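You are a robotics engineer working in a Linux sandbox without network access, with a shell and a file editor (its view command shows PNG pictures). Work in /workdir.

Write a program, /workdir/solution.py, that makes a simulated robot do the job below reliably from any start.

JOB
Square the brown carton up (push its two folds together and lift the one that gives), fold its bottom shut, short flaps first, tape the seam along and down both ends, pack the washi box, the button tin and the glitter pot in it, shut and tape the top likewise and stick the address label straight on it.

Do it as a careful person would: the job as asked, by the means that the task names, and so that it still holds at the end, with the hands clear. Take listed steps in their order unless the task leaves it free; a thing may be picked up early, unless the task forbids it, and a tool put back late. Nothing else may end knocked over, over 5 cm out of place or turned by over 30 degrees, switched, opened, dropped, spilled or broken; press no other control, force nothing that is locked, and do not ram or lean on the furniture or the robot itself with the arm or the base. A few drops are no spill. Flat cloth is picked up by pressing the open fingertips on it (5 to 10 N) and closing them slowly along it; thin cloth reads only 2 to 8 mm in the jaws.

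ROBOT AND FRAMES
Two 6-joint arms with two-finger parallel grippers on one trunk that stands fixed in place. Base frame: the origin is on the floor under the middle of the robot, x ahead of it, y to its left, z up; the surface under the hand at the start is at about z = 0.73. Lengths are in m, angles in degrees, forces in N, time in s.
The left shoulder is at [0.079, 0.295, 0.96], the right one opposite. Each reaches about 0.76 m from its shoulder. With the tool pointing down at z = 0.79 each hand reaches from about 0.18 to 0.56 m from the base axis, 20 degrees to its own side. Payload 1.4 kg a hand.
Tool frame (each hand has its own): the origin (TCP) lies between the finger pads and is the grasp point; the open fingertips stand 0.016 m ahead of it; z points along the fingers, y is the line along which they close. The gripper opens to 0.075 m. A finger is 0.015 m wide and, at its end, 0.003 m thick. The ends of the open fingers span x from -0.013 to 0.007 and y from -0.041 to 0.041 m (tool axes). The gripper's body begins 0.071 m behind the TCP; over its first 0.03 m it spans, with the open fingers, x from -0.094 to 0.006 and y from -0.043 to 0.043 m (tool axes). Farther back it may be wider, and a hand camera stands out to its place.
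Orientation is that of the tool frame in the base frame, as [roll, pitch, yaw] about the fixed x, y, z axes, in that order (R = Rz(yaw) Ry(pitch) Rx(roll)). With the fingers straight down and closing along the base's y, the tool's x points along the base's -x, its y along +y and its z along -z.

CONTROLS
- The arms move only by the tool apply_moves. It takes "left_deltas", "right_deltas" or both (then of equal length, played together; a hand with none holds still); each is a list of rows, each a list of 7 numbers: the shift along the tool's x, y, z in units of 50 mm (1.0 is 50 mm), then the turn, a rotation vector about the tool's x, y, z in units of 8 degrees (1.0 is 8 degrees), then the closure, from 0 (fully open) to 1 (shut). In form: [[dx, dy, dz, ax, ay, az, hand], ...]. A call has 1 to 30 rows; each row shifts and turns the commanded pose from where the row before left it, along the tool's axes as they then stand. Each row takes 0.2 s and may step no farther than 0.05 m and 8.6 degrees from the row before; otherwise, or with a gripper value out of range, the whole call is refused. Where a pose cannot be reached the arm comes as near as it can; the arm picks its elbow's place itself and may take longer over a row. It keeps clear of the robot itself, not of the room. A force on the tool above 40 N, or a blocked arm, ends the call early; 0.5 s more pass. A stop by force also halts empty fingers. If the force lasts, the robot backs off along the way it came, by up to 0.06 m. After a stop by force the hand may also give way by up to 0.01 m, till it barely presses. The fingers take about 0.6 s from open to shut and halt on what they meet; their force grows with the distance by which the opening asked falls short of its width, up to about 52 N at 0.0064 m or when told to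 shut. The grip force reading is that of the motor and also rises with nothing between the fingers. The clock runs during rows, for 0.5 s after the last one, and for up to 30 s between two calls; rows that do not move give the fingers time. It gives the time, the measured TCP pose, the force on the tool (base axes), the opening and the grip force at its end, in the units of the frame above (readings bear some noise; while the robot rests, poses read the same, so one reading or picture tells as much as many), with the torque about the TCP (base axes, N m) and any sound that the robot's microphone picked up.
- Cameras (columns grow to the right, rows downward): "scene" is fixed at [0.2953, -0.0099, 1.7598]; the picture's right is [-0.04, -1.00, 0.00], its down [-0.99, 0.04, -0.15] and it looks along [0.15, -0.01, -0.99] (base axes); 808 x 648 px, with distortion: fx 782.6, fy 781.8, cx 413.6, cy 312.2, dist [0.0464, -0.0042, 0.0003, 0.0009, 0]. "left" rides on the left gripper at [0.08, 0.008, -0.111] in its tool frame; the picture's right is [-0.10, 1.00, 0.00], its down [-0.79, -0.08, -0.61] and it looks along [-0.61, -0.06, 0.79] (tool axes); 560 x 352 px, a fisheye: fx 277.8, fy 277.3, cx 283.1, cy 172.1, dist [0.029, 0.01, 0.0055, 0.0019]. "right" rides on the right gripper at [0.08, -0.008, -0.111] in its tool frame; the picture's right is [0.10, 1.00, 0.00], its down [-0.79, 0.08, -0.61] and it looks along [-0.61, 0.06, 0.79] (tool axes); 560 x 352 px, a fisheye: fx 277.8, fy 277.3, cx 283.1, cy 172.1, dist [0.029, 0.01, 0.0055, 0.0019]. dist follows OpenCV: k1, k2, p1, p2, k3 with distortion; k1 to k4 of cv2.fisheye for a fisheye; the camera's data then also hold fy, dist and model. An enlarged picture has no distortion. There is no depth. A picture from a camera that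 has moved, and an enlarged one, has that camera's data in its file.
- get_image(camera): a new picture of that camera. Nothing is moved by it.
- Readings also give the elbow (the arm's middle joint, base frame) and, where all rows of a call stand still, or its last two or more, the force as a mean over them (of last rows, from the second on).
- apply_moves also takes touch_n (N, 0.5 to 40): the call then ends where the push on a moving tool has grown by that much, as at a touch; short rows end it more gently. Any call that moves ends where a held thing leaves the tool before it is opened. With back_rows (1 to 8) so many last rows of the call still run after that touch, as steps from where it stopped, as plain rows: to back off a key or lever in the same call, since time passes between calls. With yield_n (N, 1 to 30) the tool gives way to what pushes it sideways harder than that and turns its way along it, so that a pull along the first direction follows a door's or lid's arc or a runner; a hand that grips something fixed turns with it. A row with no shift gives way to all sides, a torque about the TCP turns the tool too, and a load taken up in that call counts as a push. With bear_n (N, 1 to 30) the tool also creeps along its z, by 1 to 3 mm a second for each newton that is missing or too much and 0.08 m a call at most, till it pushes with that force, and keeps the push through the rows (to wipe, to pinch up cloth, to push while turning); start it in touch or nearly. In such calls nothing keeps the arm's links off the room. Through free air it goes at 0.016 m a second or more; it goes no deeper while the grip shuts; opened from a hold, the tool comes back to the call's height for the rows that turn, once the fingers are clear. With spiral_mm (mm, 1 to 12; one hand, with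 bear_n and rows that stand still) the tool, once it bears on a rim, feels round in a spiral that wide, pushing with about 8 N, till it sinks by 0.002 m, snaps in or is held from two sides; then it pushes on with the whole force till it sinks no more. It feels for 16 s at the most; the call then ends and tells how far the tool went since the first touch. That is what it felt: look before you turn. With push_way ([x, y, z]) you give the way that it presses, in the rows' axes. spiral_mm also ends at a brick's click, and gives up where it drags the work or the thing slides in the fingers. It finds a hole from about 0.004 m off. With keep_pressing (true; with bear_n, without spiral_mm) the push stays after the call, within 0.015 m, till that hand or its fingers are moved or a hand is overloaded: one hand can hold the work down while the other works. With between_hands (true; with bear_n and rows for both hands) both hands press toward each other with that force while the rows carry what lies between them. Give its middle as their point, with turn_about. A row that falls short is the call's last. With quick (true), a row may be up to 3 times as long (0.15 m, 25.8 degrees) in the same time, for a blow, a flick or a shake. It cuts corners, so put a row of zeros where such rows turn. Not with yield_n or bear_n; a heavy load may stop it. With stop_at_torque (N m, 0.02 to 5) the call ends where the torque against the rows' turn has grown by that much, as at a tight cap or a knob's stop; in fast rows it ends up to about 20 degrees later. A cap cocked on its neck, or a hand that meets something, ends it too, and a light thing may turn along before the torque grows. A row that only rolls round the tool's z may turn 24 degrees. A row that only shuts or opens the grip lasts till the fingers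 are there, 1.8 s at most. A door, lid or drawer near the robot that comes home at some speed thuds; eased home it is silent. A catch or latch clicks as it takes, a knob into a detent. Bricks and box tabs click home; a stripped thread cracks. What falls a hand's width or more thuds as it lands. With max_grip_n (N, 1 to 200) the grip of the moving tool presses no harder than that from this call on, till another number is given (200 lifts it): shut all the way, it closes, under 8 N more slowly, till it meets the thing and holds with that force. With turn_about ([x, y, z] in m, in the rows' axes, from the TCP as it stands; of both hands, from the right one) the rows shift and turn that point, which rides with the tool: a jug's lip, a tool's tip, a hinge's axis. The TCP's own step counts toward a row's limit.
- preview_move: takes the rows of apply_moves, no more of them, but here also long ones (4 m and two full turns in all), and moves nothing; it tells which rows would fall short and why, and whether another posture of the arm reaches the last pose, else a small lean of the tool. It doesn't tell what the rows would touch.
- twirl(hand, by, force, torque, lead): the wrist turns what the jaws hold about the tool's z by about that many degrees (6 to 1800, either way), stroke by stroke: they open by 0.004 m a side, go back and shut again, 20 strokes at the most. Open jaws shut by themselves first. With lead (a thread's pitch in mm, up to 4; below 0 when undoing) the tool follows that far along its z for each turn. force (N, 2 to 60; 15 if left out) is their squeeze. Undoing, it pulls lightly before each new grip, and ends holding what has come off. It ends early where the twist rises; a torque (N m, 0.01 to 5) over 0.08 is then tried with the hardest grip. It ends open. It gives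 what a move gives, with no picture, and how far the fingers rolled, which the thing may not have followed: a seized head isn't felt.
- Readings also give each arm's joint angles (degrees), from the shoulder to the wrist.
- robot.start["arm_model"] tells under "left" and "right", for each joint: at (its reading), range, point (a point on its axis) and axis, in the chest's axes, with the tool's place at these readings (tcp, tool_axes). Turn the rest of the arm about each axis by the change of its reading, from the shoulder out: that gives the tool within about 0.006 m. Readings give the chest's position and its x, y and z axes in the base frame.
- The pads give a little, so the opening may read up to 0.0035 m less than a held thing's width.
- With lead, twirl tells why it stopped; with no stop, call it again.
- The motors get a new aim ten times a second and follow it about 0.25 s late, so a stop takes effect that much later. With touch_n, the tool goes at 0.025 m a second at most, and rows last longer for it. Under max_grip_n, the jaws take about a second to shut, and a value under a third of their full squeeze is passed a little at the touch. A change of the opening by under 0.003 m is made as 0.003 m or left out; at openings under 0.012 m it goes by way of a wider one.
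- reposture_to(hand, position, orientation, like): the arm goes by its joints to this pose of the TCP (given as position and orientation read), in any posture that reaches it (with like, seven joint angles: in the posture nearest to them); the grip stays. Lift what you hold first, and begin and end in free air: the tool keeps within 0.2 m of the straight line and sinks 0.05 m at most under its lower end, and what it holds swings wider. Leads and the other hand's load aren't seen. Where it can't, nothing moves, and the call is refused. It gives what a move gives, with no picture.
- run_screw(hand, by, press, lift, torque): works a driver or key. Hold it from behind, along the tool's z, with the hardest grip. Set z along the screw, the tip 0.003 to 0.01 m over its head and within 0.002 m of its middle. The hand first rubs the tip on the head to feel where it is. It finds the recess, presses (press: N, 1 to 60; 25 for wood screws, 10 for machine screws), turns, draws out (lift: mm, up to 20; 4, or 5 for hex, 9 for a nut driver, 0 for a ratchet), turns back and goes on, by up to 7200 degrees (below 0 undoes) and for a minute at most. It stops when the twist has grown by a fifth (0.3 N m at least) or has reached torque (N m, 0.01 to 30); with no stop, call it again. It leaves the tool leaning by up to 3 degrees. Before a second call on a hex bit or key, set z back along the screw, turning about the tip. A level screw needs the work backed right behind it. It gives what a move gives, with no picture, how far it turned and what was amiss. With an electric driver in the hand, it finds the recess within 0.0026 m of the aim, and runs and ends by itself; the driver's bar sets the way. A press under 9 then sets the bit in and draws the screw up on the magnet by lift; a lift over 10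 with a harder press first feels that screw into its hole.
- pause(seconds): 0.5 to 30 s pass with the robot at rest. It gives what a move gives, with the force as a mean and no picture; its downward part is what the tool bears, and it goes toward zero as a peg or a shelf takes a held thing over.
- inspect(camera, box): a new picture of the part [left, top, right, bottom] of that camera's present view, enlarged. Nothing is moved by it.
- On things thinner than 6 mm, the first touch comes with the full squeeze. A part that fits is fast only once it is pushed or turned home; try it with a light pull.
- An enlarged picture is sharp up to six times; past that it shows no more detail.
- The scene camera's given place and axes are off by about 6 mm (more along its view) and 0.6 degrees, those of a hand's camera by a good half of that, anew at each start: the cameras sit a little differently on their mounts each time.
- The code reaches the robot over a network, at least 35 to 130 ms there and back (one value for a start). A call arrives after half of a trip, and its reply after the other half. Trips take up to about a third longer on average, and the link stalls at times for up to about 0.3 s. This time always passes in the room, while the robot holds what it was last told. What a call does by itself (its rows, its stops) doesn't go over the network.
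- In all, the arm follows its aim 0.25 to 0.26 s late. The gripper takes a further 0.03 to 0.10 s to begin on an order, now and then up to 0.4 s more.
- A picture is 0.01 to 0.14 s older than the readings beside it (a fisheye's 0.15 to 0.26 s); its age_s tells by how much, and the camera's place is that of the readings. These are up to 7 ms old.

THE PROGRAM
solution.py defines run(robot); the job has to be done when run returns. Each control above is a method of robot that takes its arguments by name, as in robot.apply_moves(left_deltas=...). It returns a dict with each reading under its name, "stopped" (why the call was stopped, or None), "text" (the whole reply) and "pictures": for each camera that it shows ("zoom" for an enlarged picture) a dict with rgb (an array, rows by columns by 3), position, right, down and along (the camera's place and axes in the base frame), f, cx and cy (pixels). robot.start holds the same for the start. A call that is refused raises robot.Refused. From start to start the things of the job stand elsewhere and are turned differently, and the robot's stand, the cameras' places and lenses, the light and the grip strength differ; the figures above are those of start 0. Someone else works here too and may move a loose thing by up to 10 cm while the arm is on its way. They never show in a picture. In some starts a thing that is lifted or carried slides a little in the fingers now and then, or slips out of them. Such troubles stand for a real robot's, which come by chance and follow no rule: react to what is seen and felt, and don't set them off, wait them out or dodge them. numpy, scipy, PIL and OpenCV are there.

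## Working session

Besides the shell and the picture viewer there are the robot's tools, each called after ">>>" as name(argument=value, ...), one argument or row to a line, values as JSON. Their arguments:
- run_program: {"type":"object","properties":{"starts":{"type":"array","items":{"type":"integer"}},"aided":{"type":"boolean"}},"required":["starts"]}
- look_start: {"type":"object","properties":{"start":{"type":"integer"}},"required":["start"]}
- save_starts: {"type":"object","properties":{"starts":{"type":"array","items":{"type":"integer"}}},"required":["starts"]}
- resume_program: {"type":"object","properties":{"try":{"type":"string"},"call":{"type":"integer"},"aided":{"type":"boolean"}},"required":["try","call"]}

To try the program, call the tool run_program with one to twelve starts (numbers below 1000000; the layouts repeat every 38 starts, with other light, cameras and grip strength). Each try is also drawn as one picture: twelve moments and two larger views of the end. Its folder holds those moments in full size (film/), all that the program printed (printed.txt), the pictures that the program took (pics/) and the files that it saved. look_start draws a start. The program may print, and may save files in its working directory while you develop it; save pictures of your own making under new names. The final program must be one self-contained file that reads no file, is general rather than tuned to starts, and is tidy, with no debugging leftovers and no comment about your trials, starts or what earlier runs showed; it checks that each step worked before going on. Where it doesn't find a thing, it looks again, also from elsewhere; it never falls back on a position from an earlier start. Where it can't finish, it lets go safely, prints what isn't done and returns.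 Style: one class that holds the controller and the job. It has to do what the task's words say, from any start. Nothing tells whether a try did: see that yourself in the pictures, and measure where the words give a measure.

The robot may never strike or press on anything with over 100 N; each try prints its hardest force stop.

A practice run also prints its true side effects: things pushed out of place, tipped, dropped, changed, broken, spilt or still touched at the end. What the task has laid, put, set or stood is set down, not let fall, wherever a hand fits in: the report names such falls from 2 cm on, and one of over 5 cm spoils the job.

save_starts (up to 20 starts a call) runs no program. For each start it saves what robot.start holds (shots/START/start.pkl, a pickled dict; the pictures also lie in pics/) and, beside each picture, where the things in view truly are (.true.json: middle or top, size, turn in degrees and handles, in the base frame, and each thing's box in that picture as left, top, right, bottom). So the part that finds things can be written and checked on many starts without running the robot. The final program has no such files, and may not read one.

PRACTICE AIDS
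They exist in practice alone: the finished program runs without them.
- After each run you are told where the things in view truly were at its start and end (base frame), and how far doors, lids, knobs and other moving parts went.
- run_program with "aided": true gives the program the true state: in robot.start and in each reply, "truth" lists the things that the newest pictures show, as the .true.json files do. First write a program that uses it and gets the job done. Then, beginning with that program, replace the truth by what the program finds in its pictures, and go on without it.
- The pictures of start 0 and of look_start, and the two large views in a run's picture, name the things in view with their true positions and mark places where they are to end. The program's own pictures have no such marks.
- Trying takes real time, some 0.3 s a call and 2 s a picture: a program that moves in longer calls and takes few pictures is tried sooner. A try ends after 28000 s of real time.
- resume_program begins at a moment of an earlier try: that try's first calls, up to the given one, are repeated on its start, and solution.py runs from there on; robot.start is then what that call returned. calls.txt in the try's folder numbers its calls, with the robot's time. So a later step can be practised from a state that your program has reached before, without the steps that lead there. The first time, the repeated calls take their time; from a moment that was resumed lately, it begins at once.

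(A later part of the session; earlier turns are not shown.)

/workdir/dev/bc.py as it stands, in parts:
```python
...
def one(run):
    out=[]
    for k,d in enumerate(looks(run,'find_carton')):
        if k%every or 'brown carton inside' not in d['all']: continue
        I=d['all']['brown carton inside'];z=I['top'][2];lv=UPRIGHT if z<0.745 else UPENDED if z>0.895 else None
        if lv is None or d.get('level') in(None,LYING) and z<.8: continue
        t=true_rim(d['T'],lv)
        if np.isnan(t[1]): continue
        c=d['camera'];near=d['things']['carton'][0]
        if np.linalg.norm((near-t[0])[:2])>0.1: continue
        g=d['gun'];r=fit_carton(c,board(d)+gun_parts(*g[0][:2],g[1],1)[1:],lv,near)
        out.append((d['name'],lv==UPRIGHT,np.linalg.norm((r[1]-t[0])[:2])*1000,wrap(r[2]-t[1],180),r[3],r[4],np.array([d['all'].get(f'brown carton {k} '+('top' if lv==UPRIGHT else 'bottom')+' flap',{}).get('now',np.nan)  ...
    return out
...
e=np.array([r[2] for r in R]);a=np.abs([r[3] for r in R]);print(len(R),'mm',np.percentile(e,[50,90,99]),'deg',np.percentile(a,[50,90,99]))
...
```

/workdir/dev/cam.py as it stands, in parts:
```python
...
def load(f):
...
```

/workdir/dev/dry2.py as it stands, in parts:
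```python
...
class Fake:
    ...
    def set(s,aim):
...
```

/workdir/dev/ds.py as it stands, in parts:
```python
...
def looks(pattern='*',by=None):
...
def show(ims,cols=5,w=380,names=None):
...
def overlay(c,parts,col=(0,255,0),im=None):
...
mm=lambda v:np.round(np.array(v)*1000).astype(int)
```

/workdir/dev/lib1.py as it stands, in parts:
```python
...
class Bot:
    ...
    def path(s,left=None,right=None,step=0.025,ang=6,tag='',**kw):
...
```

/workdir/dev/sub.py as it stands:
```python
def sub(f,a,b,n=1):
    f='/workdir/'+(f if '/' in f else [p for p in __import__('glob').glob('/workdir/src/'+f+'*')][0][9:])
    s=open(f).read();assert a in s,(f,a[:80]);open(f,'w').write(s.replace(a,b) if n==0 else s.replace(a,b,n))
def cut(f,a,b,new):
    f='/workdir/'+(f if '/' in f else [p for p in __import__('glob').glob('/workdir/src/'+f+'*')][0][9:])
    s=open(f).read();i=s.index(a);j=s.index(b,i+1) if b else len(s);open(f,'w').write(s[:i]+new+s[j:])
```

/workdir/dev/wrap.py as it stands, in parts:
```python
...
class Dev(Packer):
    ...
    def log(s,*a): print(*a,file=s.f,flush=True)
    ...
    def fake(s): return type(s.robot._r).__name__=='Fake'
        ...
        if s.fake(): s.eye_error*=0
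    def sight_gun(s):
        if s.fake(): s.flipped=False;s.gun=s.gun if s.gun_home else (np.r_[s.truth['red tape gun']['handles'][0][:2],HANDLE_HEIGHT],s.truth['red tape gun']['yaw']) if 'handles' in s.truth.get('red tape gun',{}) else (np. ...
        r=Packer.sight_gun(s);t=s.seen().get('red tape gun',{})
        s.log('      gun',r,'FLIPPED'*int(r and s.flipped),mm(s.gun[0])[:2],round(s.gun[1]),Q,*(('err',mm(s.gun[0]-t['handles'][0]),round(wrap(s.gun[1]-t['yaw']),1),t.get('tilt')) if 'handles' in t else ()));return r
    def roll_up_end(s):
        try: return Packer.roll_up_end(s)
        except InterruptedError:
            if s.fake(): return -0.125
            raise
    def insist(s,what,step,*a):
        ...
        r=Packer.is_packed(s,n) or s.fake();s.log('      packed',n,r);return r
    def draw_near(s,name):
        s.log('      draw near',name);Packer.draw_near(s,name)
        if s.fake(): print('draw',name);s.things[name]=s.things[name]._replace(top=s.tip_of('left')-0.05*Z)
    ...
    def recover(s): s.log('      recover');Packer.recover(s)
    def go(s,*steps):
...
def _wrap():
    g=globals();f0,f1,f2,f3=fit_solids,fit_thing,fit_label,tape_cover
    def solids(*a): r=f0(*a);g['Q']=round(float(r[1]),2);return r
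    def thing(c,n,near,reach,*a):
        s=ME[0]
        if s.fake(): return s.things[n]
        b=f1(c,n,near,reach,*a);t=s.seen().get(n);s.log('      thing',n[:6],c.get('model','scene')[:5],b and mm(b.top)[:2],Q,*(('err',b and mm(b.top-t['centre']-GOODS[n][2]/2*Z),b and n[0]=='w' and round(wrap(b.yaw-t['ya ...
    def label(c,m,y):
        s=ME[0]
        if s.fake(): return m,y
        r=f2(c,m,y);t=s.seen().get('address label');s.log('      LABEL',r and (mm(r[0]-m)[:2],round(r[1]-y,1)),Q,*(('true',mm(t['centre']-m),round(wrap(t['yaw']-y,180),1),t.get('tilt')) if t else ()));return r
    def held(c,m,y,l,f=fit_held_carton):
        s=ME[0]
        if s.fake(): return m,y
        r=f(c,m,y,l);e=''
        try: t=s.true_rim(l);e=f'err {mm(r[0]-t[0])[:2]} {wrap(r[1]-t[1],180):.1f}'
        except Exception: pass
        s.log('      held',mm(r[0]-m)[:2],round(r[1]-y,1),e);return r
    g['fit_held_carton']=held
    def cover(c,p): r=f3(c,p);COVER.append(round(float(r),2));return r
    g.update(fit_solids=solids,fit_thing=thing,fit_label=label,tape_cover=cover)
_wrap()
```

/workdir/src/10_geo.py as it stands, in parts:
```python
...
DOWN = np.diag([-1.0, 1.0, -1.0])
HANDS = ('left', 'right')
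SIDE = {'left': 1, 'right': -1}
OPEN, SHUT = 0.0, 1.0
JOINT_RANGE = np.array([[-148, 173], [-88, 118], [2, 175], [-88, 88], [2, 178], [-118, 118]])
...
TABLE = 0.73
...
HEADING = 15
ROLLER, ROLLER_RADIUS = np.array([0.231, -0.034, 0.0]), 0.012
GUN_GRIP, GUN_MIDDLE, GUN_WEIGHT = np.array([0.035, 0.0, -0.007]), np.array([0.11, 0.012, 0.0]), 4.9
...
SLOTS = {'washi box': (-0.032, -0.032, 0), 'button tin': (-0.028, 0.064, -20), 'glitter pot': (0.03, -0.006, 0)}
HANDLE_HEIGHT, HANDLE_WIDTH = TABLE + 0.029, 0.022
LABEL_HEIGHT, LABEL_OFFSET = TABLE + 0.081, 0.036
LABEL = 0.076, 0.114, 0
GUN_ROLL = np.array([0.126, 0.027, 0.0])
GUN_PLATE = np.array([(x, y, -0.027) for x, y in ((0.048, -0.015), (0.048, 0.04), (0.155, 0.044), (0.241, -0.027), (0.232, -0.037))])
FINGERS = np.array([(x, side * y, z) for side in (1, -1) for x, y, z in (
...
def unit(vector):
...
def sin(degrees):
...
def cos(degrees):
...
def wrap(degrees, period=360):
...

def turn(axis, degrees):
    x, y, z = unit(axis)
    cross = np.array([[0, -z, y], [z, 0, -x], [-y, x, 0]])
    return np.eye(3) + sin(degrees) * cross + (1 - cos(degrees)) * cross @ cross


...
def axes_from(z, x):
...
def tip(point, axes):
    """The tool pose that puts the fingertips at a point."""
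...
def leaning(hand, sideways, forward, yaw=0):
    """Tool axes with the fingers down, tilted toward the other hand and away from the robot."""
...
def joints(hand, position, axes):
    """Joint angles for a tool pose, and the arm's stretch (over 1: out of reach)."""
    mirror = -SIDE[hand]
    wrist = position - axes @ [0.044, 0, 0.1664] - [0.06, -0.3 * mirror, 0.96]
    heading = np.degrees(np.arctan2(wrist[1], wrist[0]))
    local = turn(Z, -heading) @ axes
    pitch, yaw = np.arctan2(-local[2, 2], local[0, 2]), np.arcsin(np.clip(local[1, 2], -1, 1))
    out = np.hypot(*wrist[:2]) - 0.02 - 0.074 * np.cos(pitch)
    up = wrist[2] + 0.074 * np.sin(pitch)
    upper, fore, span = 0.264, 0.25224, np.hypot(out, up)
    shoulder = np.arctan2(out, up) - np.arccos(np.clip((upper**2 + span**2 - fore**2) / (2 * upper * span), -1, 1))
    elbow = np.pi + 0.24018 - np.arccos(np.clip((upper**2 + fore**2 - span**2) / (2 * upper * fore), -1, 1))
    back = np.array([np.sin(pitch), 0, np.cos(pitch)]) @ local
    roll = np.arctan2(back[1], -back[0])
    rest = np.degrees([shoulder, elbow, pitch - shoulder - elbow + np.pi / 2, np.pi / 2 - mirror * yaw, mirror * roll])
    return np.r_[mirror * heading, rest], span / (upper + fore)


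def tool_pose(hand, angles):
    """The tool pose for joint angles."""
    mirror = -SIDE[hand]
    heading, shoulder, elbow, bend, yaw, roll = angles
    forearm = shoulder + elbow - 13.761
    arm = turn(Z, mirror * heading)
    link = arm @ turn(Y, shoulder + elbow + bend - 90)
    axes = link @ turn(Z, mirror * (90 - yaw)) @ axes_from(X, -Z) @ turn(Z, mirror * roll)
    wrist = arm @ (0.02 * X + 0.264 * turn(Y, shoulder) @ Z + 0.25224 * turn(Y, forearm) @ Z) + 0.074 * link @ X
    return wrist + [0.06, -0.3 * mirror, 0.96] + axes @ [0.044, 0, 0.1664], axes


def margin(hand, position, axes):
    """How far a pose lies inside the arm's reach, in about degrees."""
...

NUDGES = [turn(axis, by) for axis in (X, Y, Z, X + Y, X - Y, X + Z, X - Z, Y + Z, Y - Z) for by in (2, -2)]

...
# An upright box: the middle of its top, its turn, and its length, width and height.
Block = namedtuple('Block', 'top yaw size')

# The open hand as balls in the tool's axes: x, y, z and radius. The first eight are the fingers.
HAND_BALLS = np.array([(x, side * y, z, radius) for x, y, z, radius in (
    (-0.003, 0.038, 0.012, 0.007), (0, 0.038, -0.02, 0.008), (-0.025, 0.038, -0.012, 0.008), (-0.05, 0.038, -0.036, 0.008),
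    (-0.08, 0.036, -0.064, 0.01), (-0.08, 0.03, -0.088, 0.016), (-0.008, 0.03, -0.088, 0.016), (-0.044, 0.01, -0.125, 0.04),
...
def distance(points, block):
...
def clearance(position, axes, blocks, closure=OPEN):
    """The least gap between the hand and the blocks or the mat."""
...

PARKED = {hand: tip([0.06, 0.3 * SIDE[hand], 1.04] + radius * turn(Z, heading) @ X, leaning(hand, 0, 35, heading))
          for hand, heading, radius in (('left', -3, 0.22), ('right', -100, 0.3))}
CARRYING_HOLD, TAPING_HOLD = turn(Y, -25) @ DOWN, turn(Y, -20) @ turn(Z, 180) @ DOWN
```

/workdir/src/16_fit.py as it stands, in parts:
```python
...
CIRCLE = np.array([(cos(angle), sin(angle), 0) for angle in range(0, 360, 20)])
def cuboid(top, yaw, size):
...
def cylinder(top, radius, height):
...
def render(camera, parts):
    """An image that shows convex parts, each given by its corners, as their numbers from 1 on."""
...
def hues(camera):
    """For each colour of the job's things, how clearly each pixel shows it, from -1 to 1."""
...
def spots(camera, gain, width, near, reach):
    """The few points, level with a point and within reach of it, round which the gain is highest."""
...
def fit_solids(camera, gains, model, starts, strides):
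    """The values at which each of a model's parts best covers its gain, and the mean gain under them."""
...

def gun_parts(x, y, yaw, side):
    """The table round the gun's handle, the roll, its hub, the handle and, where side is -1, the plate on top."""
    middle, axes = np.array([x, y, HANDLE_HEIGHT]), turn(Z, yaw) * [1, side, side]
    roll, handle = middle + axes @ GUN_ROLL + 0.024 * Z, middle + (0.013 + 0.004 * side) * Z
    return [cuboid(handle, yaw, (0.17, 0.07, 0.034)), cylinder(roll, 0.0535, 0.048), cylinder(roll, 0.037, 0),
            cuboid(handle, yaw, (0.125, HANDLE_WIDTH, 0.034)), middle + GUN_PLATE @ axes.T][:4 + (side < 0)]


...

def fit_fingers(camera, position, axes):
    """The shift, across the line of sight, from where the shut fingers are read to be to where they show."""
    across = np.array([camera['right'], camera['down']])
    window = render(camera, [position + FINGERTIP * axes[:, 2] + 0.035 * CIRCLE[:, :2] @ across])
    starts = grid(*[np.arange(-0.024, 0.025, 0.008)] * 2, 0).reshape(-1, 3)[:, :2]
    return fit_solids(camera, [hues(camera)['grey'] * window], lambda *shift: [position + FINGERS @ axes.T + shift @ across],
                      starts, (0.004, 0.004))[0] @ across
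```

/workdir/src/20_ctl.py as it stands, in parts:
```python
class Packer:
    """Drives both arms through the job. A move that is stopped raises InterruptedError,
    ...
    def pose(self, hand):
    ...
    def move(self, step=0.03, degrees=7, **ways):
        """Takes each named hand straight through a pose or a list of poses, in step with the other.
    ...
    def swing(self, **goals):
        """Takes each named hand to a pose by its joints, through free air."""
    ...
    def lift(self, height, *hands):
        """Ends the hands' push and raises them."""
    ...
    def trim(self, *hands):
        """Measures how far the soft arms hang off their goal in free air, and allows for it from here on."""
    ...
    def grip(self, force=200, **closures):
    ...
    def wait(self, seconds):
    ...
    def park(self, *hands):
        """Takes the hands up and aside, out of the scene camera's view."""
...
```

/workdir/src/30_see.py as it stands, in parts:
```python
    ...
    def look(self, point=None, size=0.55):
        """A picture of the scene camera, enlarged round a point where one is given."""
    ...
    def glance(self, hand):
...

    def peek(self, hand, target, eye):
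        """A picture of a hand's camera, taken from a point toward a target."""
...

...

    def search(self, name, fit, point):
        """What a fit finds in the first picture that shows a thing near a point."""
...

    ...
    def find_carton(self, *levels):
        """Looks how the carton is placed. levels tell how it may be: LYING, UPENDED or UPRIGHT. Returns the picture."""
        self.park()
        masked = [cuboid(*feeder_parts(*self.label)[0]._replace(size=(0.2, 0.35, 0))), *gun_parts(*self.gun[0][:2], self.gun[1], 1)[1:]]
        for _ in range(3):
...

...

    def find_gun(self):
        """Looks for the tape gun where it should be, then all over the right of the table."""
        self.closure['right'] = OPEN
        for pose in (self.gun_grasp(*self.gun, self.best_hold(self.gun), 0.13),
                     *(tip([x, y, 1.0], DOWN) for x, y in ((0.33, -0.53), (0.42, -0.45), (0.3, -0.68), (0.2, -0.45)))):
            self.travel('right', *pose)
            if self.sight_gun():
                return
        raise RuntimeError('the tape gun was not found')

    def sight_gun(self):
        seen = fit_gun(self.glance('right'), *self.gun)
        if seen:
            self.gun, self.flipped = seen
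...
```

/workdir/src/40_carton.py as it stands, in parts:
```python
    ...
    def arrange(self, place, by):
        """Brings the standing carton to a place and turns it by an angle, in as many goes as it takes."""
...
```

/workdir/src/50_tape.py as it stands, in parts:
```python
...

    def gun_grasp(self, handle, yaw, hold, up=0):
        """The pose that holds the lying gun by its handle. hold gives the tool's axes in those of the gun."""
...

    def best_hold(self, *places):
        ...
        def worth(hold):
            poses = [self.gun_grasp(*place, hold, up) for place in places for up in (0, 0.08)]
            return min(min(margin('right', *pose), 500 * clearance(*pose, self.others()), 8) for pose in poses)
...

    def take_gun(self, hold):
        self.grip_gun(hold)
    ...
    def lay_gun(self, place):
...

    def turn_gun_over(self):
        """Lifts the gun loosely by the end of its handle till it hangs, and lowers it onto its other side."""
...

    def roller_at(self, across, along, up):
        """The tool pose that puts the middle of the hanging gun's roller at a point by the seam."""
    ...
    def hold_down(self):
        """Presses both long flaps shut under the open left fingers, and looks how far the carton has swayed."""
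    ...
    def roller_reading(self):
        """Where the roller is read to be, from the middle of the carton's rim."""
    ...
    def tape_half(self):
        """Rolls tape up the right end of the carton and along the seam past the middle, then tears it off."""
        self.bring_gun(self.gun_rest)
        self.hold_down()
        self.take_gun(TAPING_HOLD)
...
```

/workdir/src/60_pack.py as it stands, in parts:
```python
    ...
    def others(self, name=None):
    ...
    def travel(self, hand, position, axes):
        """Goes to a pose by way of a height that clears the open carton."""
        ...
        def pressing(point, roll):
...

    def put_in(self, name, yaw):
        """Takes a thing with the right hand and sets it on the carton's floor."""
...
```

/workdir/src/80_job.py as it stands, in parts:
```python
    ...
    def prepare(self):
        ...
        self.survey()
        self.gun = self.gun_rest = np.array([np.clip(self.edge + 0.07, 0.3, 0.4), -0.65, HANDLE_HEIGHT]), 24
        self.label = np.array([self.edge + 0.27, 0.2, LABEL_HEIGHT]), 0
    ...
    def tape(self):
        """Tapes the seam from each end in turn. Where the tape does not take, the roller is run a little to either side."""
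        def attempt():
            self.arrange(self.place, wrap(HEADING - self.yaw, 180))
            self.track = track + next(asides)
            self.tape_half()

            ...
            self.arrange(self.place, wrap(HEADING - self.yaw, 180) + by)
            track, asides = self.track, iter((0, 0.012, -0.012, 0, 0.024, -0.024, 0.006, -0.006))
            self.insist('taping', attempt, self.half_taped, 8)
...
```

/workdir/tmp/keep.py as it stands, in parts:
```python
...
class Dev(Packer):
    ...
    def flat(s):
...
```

```bash
cd /workdir && cat > tmp/e.py <<'E'
exec(open('/workdir/dev/sub.py').read())
sub('10','''GUN_ROLL = np.array([0.126, 0.027, 0.0])
''','''GUN_ROLL, ROLL_RADIUS = np.array([0.126, 0.027, 0.0]), 0.0535
# How the tape gun may rest: its roll and pitch, and the height of its handle.
STANCES = {'flat': (0, 0, 0.029), 'flipped': (180, -3, 0.022), 'on its nose': (90, -7, 0.018), 'on its roll': (-90, -12, 0.024)}
''')
sub('10','''Block = namedtuple('Block', 'top yaw size')
''','''Block = namedtuple('Block', 'top yaw size')

# The resting tape gun: the middle of its handle, its turn, and its stance.
Gun = namedtuple('Gun', 'handle yaw stance')
''')
cut('16','def gun_parts(','def fit_fingers','''def gun_at(x, y, yaw, stance='flat'):
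    return Gun(np.array([x, y, TABLE + STANCES[stance][2]]), wrap(yaw), stance)


def gun_axes(gun):
    return turn(Z, gun.yaw) @ turn(Y, STANCES[gun.stance][1]) @ turn(X, STANCES[gun.stance][0])


def gun_parts(gun, eye):
    """The space round the gun's handle, its roller, roll, hub and handle, and the plate where it faces the eye."""
    axes = gun_axes(gun)
    side = np.sign((eye - gun.handle) @ axes[:, 2])
    parts = [cuboid(0.017 * Z, 0, (0.15, 0.06, 0.034)), cylinder(ROLLER + 0.024 * Z, ROLLER_RADIUS, 0.048),
             cylinder(GUN_ROLL + 0.024 * Z, ROLL_RADIUS, 0.048), cylinder(GUN_ROLL + 0.024 * side * Z, 0.037, 0),
             cuboid(0.017 * Z, 0, (0.125, HANDLE_WIDTH, 0.034)), GUN_PLATE]
    return [gun.handle + part @ axes.T for part in parts[:5 + (side < 0)]]


def fit_gun(camera, expected):
    """The resting tape gun, or None. It is sought where it is expected and wherever its colours show."""
    def fit(stance):
        starts = [(*(expected.handle + shift)[:2], expected.yaw + by) for shift in (0, *0.02 * CIRCLE[::3]) for by in (-8, 0, 8)]
        starts += [(*(spot - gun_axes(gun_at(0, 0, yaw, stance)) @ GUN_ROLL)[:2], yaw) for yaw in range(0, 360, 8) for spot in rolls]
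        values, share = fit_solids(camera, gains, lambda *trial: gun_parts(gun_at(*trial, stance), camera['position']), starts, (0.01, 0.01, 5))
        image = render(camera, gun_parts(gun_at(*values, stance), camera['position']))
        shown = min(np.count_nonzero((image == number) & (gains[number - 1] > 0)) for number in (3, 5)) > 60
        return shown * share * np.count_nonzero(image), *values, stance

    seen = hues(camera)
    rolls = spots(camera, np.maximum(seen['orange'], 0.5 * seen['red']), 0.1, expected.handle + 0.02 * Z, 0.5)
    orange, red = (np.maximum(seen[hue], seen['hidden']) for hue in ('orange', 'red'))
    gains = [-0.5 * np.maximum(red, 0), 0.2 * np.maximum(orange, seen['grey']), 0.7 * orange, 0.5 * red, red, 0.3 * seen['grey'] - 0.15]
    score, *values = max(map(fit, STANCES))
    return gun_at(*values) if score > 500 else None


''')
sub('30',"*gun_parts(*self.gun[0][:2], self.gun[1], 1)[1:]]","*gun_parts(self.gun, self.eye['position'])[1:]]")
sub('80',"np.array([np.clip(self.edge + 0.07, 0.3, 0.4), -0.65, HANDLE_HEIGHT]), 24","gun_at(np.clip(self.edge + 0.07, 0.3, 0.4), -0.65, 24)")
sub('10','HANDLE_HEIGHT, HANDLE_WIDTH = TABLE + 0.029, 0.022','HANDLE_WIDTH = 0.022')
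E
python3 tmp/e.py; sed -i 's/gun_parts(\*g\[0\]\[:2\],g\[1\],1)/gun_parts(gun_at(*g[0][:2],g[1]),c["position"])/' dev/bc.py
cat > dev/bg.py <<'E'
# benchmark of the gun fit: bg.py PATTERN
exec(open('/workdir/dev/ds.py').read())
from multiprocessing import Pool
def one(run):
    out=[]
    for k,d in enumerate(looks(run,'sight_gun')):
        t=d['T'].get('red tape gun');g=d['gun'];e=gun_at(*g[0][:2],g[1])
        if t and 'handles' in t and np.linalg.norm(t['handles'][0]-e.handle)<.03 and k%3: continue
        t0=time.time();r=fit_gun(d['camera'],e);c=d['camera']
        err=mm(r.handle-t['handles'][0]) if r and t and 'handles' in t else None
        bad=err is None and (r or t) or err is not None and (np.abs(err).max()>22 or abs(wrap(r.yaw-t['yaw']))>7 or abs(abs(STANCES[r.stance][0])-t.get('tilt',0))>30)
        out.append((d['name'],r and r.stance,err,r and t and round(wrap(r.yaw-t['yaw']),1),t and t.get('tilt',0),time.time()-t0,(overlay(c,gun_parts(r,c['position'])) if r else c['rgb']) if bad else None))
    return out
R=sum(Pool(2).map(one,[os.path.basename(p) for p in sorted(glob.glob('/workdir/data/'+sys.argv[1]))],1),[])
G=[r for r in R if r[-1] is None and r[2] is not None];print(len(R),len(G),'mm',np.percentile([np.hypot(*r[2][:2]) for r in G],[50,90,99]),'deg',np.percentile([abs(r[3]) for r in G],[50,90,99]),'s',np.mean([r[5] for r in R]))
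B=[r for r in R if r[-1] is not None]
for r in B: print(*r[:5],end='; ')
print('\nodd ok:',[(r[0],r[1]) for r in G if r[1]!='flat'][:int(os.environ.get('N',20))])
if B: show([r[-1] for r in B[:16]],4,350,[r[0] for r in B])
E
time OMP_NUM_THREADS=1 python3 dev/bg.py '08[3-7]*'
```

```text
68 53 mm [ 9.899 16.248 20.48 ] deg [1.4  3.18 4.54] s 1.7550182903514189
086/13:747 None None None 90; 086/13:750 None None None 90; 086/13:752 on its roll [ 0 -7  6] -7.4 90; 086/5:178 None None None 177; 086/5:181 None None None 177; 086/5:183 None None None 177; 086/5:185 None None None 177; 087/12:181 None None None 176; 087/12:184 None None None 176; 087/12:187 None None None 176; 087/12:190 None None None 176; 
odd ok: [('083/5:210', 'flipped')]
real	1m5.776s
user	1m57.987s
sys	0m0.633s
```

```bash
cd /workdir && cat > tmp/e.py <<'E'
exec(open('/workdir/dev/sub.py').read())
sub('10',"OPEN, SHUT =","BASE = {hand: np.array([0.06, 0.3 * SIDE[hand], 0.96]) for hand in HANDS}\nOPEN, SHUT =")
sub('10',"- [0.06, -0.3 * mirror, 0.96]","- BASE[hand]")
sub('10',"+ [0.06, -0.3 * mirror, 0.96]","+ BASE[hand]")
sub('10',"tip([0.06, 0.3 * SIDE[hand], 1.04] + radius","tip(BASE[hand] + 0.08 * Z + radius")
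sub('10','''def turn(axis, degrees):''','''def level(vector):
    return vector * np.array([1, 1, 0])


def bearing(vector):
    return np.degrees(np.arctan2(vector[1], vector[0]))


def turn(axis, degrees):''')
sub('10','def level(vector)','def flat(vector)')
sub('10',"heading = np.degrees(np.arctan2(wrist[1], wrist[0]))","heading = bearing(wrist)")
sub('10','''NUDGES =''','''def pressing(hand, point, roll):
    """The steepest pose in which the fingertips reach down on a point."""
    poses = [tip(point, leaning(hand, 0, lean, bearing(point - BASE[hand])) @ turn(Z, roll)) for lean in range(10, 66, 5)]
    return next((pose for pose in poses if min(margin(hand, pose[0] + up * Z, pose[1]) for up in (-0.01, 0.04)) > 5), poses[-1])


NUDGES =''')
cut('30','    def peek(','    def search(','''    def peek(self, hand, target, eye, aslant=38):
        """A picture of a hand's camera, taken from a point toward a target that lies so far aslant of the fingers."""
        lens = axes_from([-sin(aslant), -0.06 * SIDE[hand], cos(aslant)], Z)
        turns = [turn(target - eye, roll) @ axes_from(target - eye, X) @ lens.T for roll in range(0, 360, 15)]
        poses = [(eye - axes @ [0.08, 0.008 * SIDE[hand], -0.111], axes) for axes in turns]
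        self.closure[hand] = OPEN
        self.travel(hand, *max(poses, key=lambda pose: min(margin(hand, *pose), 700 * clearance(*pose, self.others()))))
        return self.glance(hand)

    def overlook(self, hand, point, aside=0):
        """A picture of a place from above, in which the fingers do not hide it."""
        way = flat(point - BASE[hand])
        eye = point - way + turn(Z, aside) @ unit(way) * np.clip(np.linalg.norm(way) - 0.1, 0.2, 0.4) + 0.37 * Z
        return self.peek(hand, point, eye, 19)

    def views(self, point):
        """Pictures of a place from one side after the other."""
        self.park()
        yield self.look(point, 0.7)
        for aside in (0, -12, 12):
            camera = self.overlook(HANDS[int(point[1] < 0)], point, aside)
            self.park()
            yield camera

''')
s=open('/workdir/src/30_see.py').read();s=s[:s.index('    def find_gun(')]+'''    def find_gun(self):
        """Looks for the tape gun where it should be, then all over the right of the table."""
        for expected in (self.gun, *(gun_at(x, y, 0) for x, y in ((0.42, -0.62), (0.2, -0.62), (0.55, -0.45), (0.45, -0.8), (0.4, -0.2)))):
            for _ in range(3):
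                seen = fit_gun(self.overlook('right', gun_point(expected, GUN_MIDDLE)), expected)
                if not seen:
                    break
                if np.linalg.norm(seen.handle - expected.handle) < 0.05 and seen.stance == expected.stance:
                    self.gun = seen
                    return
                expected = seen
        raise RuntimeError('the tape gun was not found')
''';open('/workdir/src/30_see.py','w').write(s)
sub('16','''def gun_parts(gun, eye):''','''def gun_point(gun, point):
    return gun.handle + gun_axes(gun) @ point


def gun_parts(gun, eye):''')
cut('50','    def gun_grasp(','    def take_gun(','''    def gun_grasp(self, gun, hold, up=0, back=0):
        """The pose that holds the lying gun by its handle. hold gives the tool's axes in those of the gun."""
        return gun.handle + turn(Z, gun.yaw) @ (GUN_GRIP - back * X) + up * Z, turn(Z, gun.yaw) @ hold

    def best_hold(self, *places, back=0):
        """A hold with which the right hand reaches the gun at each of these places, or None."""
        def worth(hold):
            poses = [self.gun_grasp(place, hold, up, back) for place in places for up in (0, 0.08)]
            return min(min(margin('right', *pose), 500 * clearance(*pose, self.others()), 8) for pose in poses)

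        hold = max((turn(Y, -lean) @ turn(Z, roll) @ DOWN for roll in (0, 180) for lean in (25, 10, 35, -5, -20)), key=worth)
        return hold if worth(hold) > 0 else None

    def gun_lies_at(self, place):
        return (np.linalg.norm(self.gun.handle - place.handle) < 0.03 and abs(wrap(self.gun.yaw - place.yaw)) < 12
                and self.gun.stance == place.stance)

    def grip_gun(self, hold, back=0, force=200):
        """Closes the fingers on the gun's handle, so far back from the usual spot."""
        expected = self.gun
        self.closure['right'] = OPEN
        self.travel('right', *self.gun_grasp(expected, hold, 0.08, back))
        self.trim('right')
        seen = fit_gun(self.glance('right'), expected)
        self.gun = seen or expected
        if not (seen and self.gun_lies_at(expected)):
            raise InterruptedError('the tape gun is not where it was')
        self.gun_home = self.gun_home or seen
        self.move(0.015, right=[self.gun_grasp(seen, hold, up, back) for up in (0.05, self.gun_rest.handle[2] - seen.handle[2])])
        self.grip(force, right=SHUT)
        if abs(self.now['right_opening'] - HANDLE_WIDTH) > 0.006:
            self.grip(right=OPEN)
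            raise InterruptedError('the fingers missed the handle of the tape gun')

''')
s=open('/workdir/src/50_tape.py').read().replace('self.gun_grasp(*place,','self.gun_grasp(place,');open('/workdir/src/50_tape.py','w').write(s)
cut('50','    def turn_gun_over(','    def roller_at(','''    def turn_gun_over(self, hold):
        """Lifts the gun loosely by the end of its handle till it hangs, and lowers it onto its other side."""
        def propped(nose, angle, up=0):
            return self.gun_grasp(self.gun_rest, other, 0.25 * sin(angle) + up, 0.27 * cos(angle) - nose)

        other = CARRYING_HOLD if hold[0, 0] > 0 else TAPING_HOLD
        self.grip_gun(hold, HANDLE_END, 15)
        position, axes = self.goal['right']
        inward = flat(BASE['right'] - position)
        self.move(0.012, right=(position + 0.29 * Z + inward * max(1 - 0.4 / np.linalg.norm(inward), 0), axes))
        self.swing(right=propped(0.05, 90, 0.04))
        self.wait(2)
        self.move(0.01, right=[propped(*stage) for stage in ((0.05, 90), (0.05, 70), (0.05, 50), (0.07, 35), (0.14, 15), (0.205, 0))])
        self.grip(right=OPEN)
        self.gun = self.gun_rest
        self.lift(0.12, 'right')

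    def draw_gun(self):
        """Presses on the gun's roll, and tips the gun over where it stands on edge or else draws it into reach."""
        roll, plate = gun_point(self.gun, GUN_ROLL), -gun_axes(self.gun)[:, 2]
        by = flat(gun_point(self.gun_rest, GUN_ROLL) + 0.04 * Y - roll)
        if abs(plate[2]) < 0.5:
            by = 0.08 * plate * np.sign(plate @ unit(flat(BASE['right'] - roll)) + 0.5)
            self.drag('right', roll + ROLL_RADIUS * Z, by, 0, 5)
        else:
            self.drag('right', roll + 0.025 * Z, by, 0, 16)
        self.gun = self.gun._replace(handle=self.gun.handle + by)

    def bring_gun(self, place):
        """Sees to it that the gun lies at a place, the right way up."""
        def carry():
            if self.gun.stance == 'flat' and (hold := self.best_hold(self.gun, place)) is not None:
                self.take_gun(hold)
                self.lay_gun(place)
            elif self.gun.stance == 'flipped' and (hold := self.best_hold(self.gun, back=HANDLE_END)) is not None:
                self.turn_gun_over(hold)
            else:
                self.draw_gun()

        def there():
            self.find_gun()
            return self.gun_lies_at(place)

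        if not there():
            self.insist('moving the tape gun', carry, there, 10)

''')
sub('10','HANDLE_WIDTH = 0.022','HANDLE_WIDTH, HANDLE_END = 0.022, 0.065')
sub('50','''        self.bring_gun(self.gun_rest)
        self.hold_down()''','''        self.hold_down()''')
sub('80','''        def attempt():
''','''        def attempt():
            self.bring_gun(self.gun_rest)
            self.find_carton()
''')
sub('80','iter((0, 0.012, -0.012, 0, 0.024, -0.024, 0.006, -0.006))','iter((0, 0, 0.012, -0.012, 0, 0.024, -0.024, 0))')
cut('60','    def draw_near(','    def put_in(','''    def drag(self, hand, top, by, roll, force):
        """Presses the fingertips on the top of a thing and draws it along."""
        position, axes = pressing(hand, top, roll)
        self.closure[hand] = SHUT
        self.travel(hand, position + 0.03 * Z, axes)
        self.trim(hand)
        self.move(0.008, **{hand: [(position, axes)] + [(*pressing(hand, top + part * by, roll), -force * Z) for part in (0, 0.33, 0.67, 1)]})
        self.move(**{hand: (*pressing(hand, top + by + 0.05 * Z, roll), 0 * Z)})

    def draw_near(self, name):
        """Draws a thing that no hand can take toward the left arm."""
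        def worth(by, roll):
            way = [thing.top + part * by for part in (0, 0.33, 0.67, 1)]
            room = min(min(distance(point, block) for point in way[1:] for block in blocks) - thing.size[0] / 2,
                       *(clearance(*pressing('left', point, roll), blocks) for point in way))
            return 4 * min(room, 0.015) - max(np.linalg.norm(flat(way[-1] - BASE['left'])), 0.5) - 0.1 * np.linalg.norm(by)

        thing, blocks = self.things[name], self.others(name)
        ways = product((length * turn(Z, heading) @ X for length in (0.05, 0.1, 0.15, 0.2) for heading in range(90, 271, 15)), (-90, 90))
        self.drag('left', thing.top, *max(ways, key=lambda way: worth(*way)), 7)

''')
p='/workdir/dev/wrap.py';s=open(p).read();a=s.index('    def sight_gun(s):');b=s.index('    def roll_up_end(s):');s=s[:a]+s[b:]
s=s.replace("    g['fit_held_carton']=held\n","""    g['fit_held_carton']=held
    def gun(c,e,f=fit_gun):
        s=ME[0]
        if s.fake(): t=s.truth.get('red tape gun',{});return e if s.gun_home else gun_at(*t['handles'][0][:2],t['yaw']) if 'handles' in t else gun_at(0.456,-0.455,-21)
        r=f(c,e);t=s.seen().get('red tape gun',{})
        s.log('      gun',*((r.stance,mm(r.handle)[:2],round(r.yaw)) if r else ('None',)),*((('err',mm(r.handle-t['handles'][0]),round(wrap(r.yaw-t['yaw']))) if r else ('true',mm(t['handles'][0]),t['yaw']))+(t.get('tilt'),) if 'handles' in t else ()))
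        if getattr(s,'cheat',0) and 'handles' in t:
            k=t.get('tilt',0);T=gun_at(*t['handles'][0][:2],t['yaw'],'flat' if k<45 else 'flipped' if k>135 else 'on its nose')
            if not r or np.linalg.norm(r.handle-T.handle)>.04 or abs(wrap(r.yaw-T.yaw))>15 or r.stance[:3]!=T.stance[:3]: s.log('      gun CHEAT');return T
        return r
    g['fit_gun']=gun
""")
open(p,'w').write(s)
E
python3 tmp/e.py
cat > tmp/drop.py <<'E'
class Drop(Dev):
    drop_in=None
    def play(s,poses,**k):
        if s.drop_in is not None and s.hold is not None and 'right' in poses:
            n=len(poses['right'])
            if n>=s.drop_in:
                Dev.play(s,{'right':poses['right'][:s.drop_in]});s.drop_in=None
                s.closure['right']=0.62;Dev.play(s,{'right':[s.aim['right']]*8});s.goal['right']=s.aim['right'];s.hold=None
                s.log('      DROP at',mm(s.pose('right')[0]),'roller',mm(s.roller_reading()))
                raise InterruptedError('dropped')
            s.drop_in-=n
        Dev.play(s,poses,**k)
def run(robot):
    b=Drop(robot);b.cheat=1
    rng=np.random.default_rng(int(abs(robot.start['right_position'][0])*1e4))
    def loop():
        for k in rng.permutation(8):
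            b.drop_in=int(8+12*k+rng.integers(12))
            try: b.find_carton();b.arrange(b.place,wrap(HEADING-b.yaw,180));b.tape_half()
            except InterruptedError: b.recover()
            b.drop_in=None;b.bring_gun(b.gun_rest)
            if b.fake(): break
    b.go('prepare','open_carton','fold',loop)
E
dev/mk2.sh < tmp/drop.py; cat dev/lay.py | head -20; cat > tmp/a.py <<'E'
import re,glob,pickle,sys
sys.path.insert(0,'/workdir');from solution import *
G=[]
for f in glob.glob('/workdir/data/*/looks.pkl'):
    f=open(f,'rb')
    try:
        d=pickle.load(f)
        if d['n']>10: continue
        while 'handles' not in d['all'].get('red tape gun',{}): d=pickle.load(f)
        t=d['all']['red tape gun'];G.append((*t['handles'][0][:2],t['yaw']))
    except EOFError: pass
import json
for f in glob.glob('/workdir/shots/*/pics/*.true.json'):
    for t in json.load(open(f))['things']:
        if t['name']=='red tape gun' and 'handles' in t: G.append((*t['handles'][0][:2],t['yaw']))
G=sorted(set(G));print(len(G))
P=Packer.__new__(Packer);P.things={'a':Block(np.array([3,3,3.]),0,(0,0,0))}
for g in G:
    w=max(min(margin('right',*P.gun_grasp(p,turn(Y,-l)@turn(Z,r)@DOWN,u)) for u in(0,.08) for p in(gun_at(*g),gun_at(.35,-.65,24))) for r in(0,180) for l in(25,10,35,-5,-20))
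    print(mm(g[:2]),int(g[2]),round(w),end='; ')
E
python3 tmp/a.py
```

```text
eased call 52 right 6 [-24.  70.  14. 104.  72. -25.] 1.001
eased call 88 right 4 [ 23.  63.  14.  96.  93. -67.] 1.014
eased call 91 right 6 [ 24.  56.  14. 100.  95. -66.] 1.027
dry ok 143 calls 268 s
exec(open('/workdir/dev/ds.py').read())
def layouts():
    p='/workdir/tmp/layouts.pkl'
    if not os.path.exists(p):
        L={}
        for s in range(58):
            c,T,_=shot(s)
            if 'address label' not in T or s%38 in L: continue
            e,w,l=find_room(c);t=T['address label'];L[s%38]=dict(edge=e,wall=tuple(w),leaflet=tuple(l),label=(np.r_[t['centre'][:2],LABEL_HEIGHT],t['yaw']))
        pickle.dump(L,open(p,'wb'))
    for s,d in sorted(pickle.load(open(p,'rb')).items()):
        m,y=d['label'];R=turn(Z,y);T={'wall':Block(*d['wall']),'leaflet':Block(*d['leaflet']),'feeder':Block(m+0.014*R@Y,y,(0.12,0.142,0.075))}
        for n,o,a in(('washi box',(0,-.202,0),-3),('button tin',(-.045,-.116,0),0),('glitter pot',(.045,-.117,0),0)): T[n]=Block(np.r_[(m+R@o)[:2],MAT+GOODS[n][2]],y+a,GOODS[n])
        nearest=min(T[n].top[1]-np.hypot(*T[n].size[:2])/2 for n in(*GOODS,'feeder'));front=np.array([d['edge'],np.clip(nearest-0.19,-0.21,-0.15),TABLE])
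        d['place']=np.r_[np.clip(min(max(d['edge']+.15,.435),d['edge']+distance(front,T['leaflet'])-0.2),0.405,0.47),front[1:]];d['things']=T
        yield s,d
10
[ 292 -481] -26 36; [ 305 -573] 12 40; [ 339 -542] -11 40; [ 359 -607] 0 40; [ 395 -586] 2 40; [ 400 -628] 18 40; [ 402 -499] -7 40; [ 415 -514] 5 40; [ 419 -482] -10 40; [ 456 -456] -20 40; 
```

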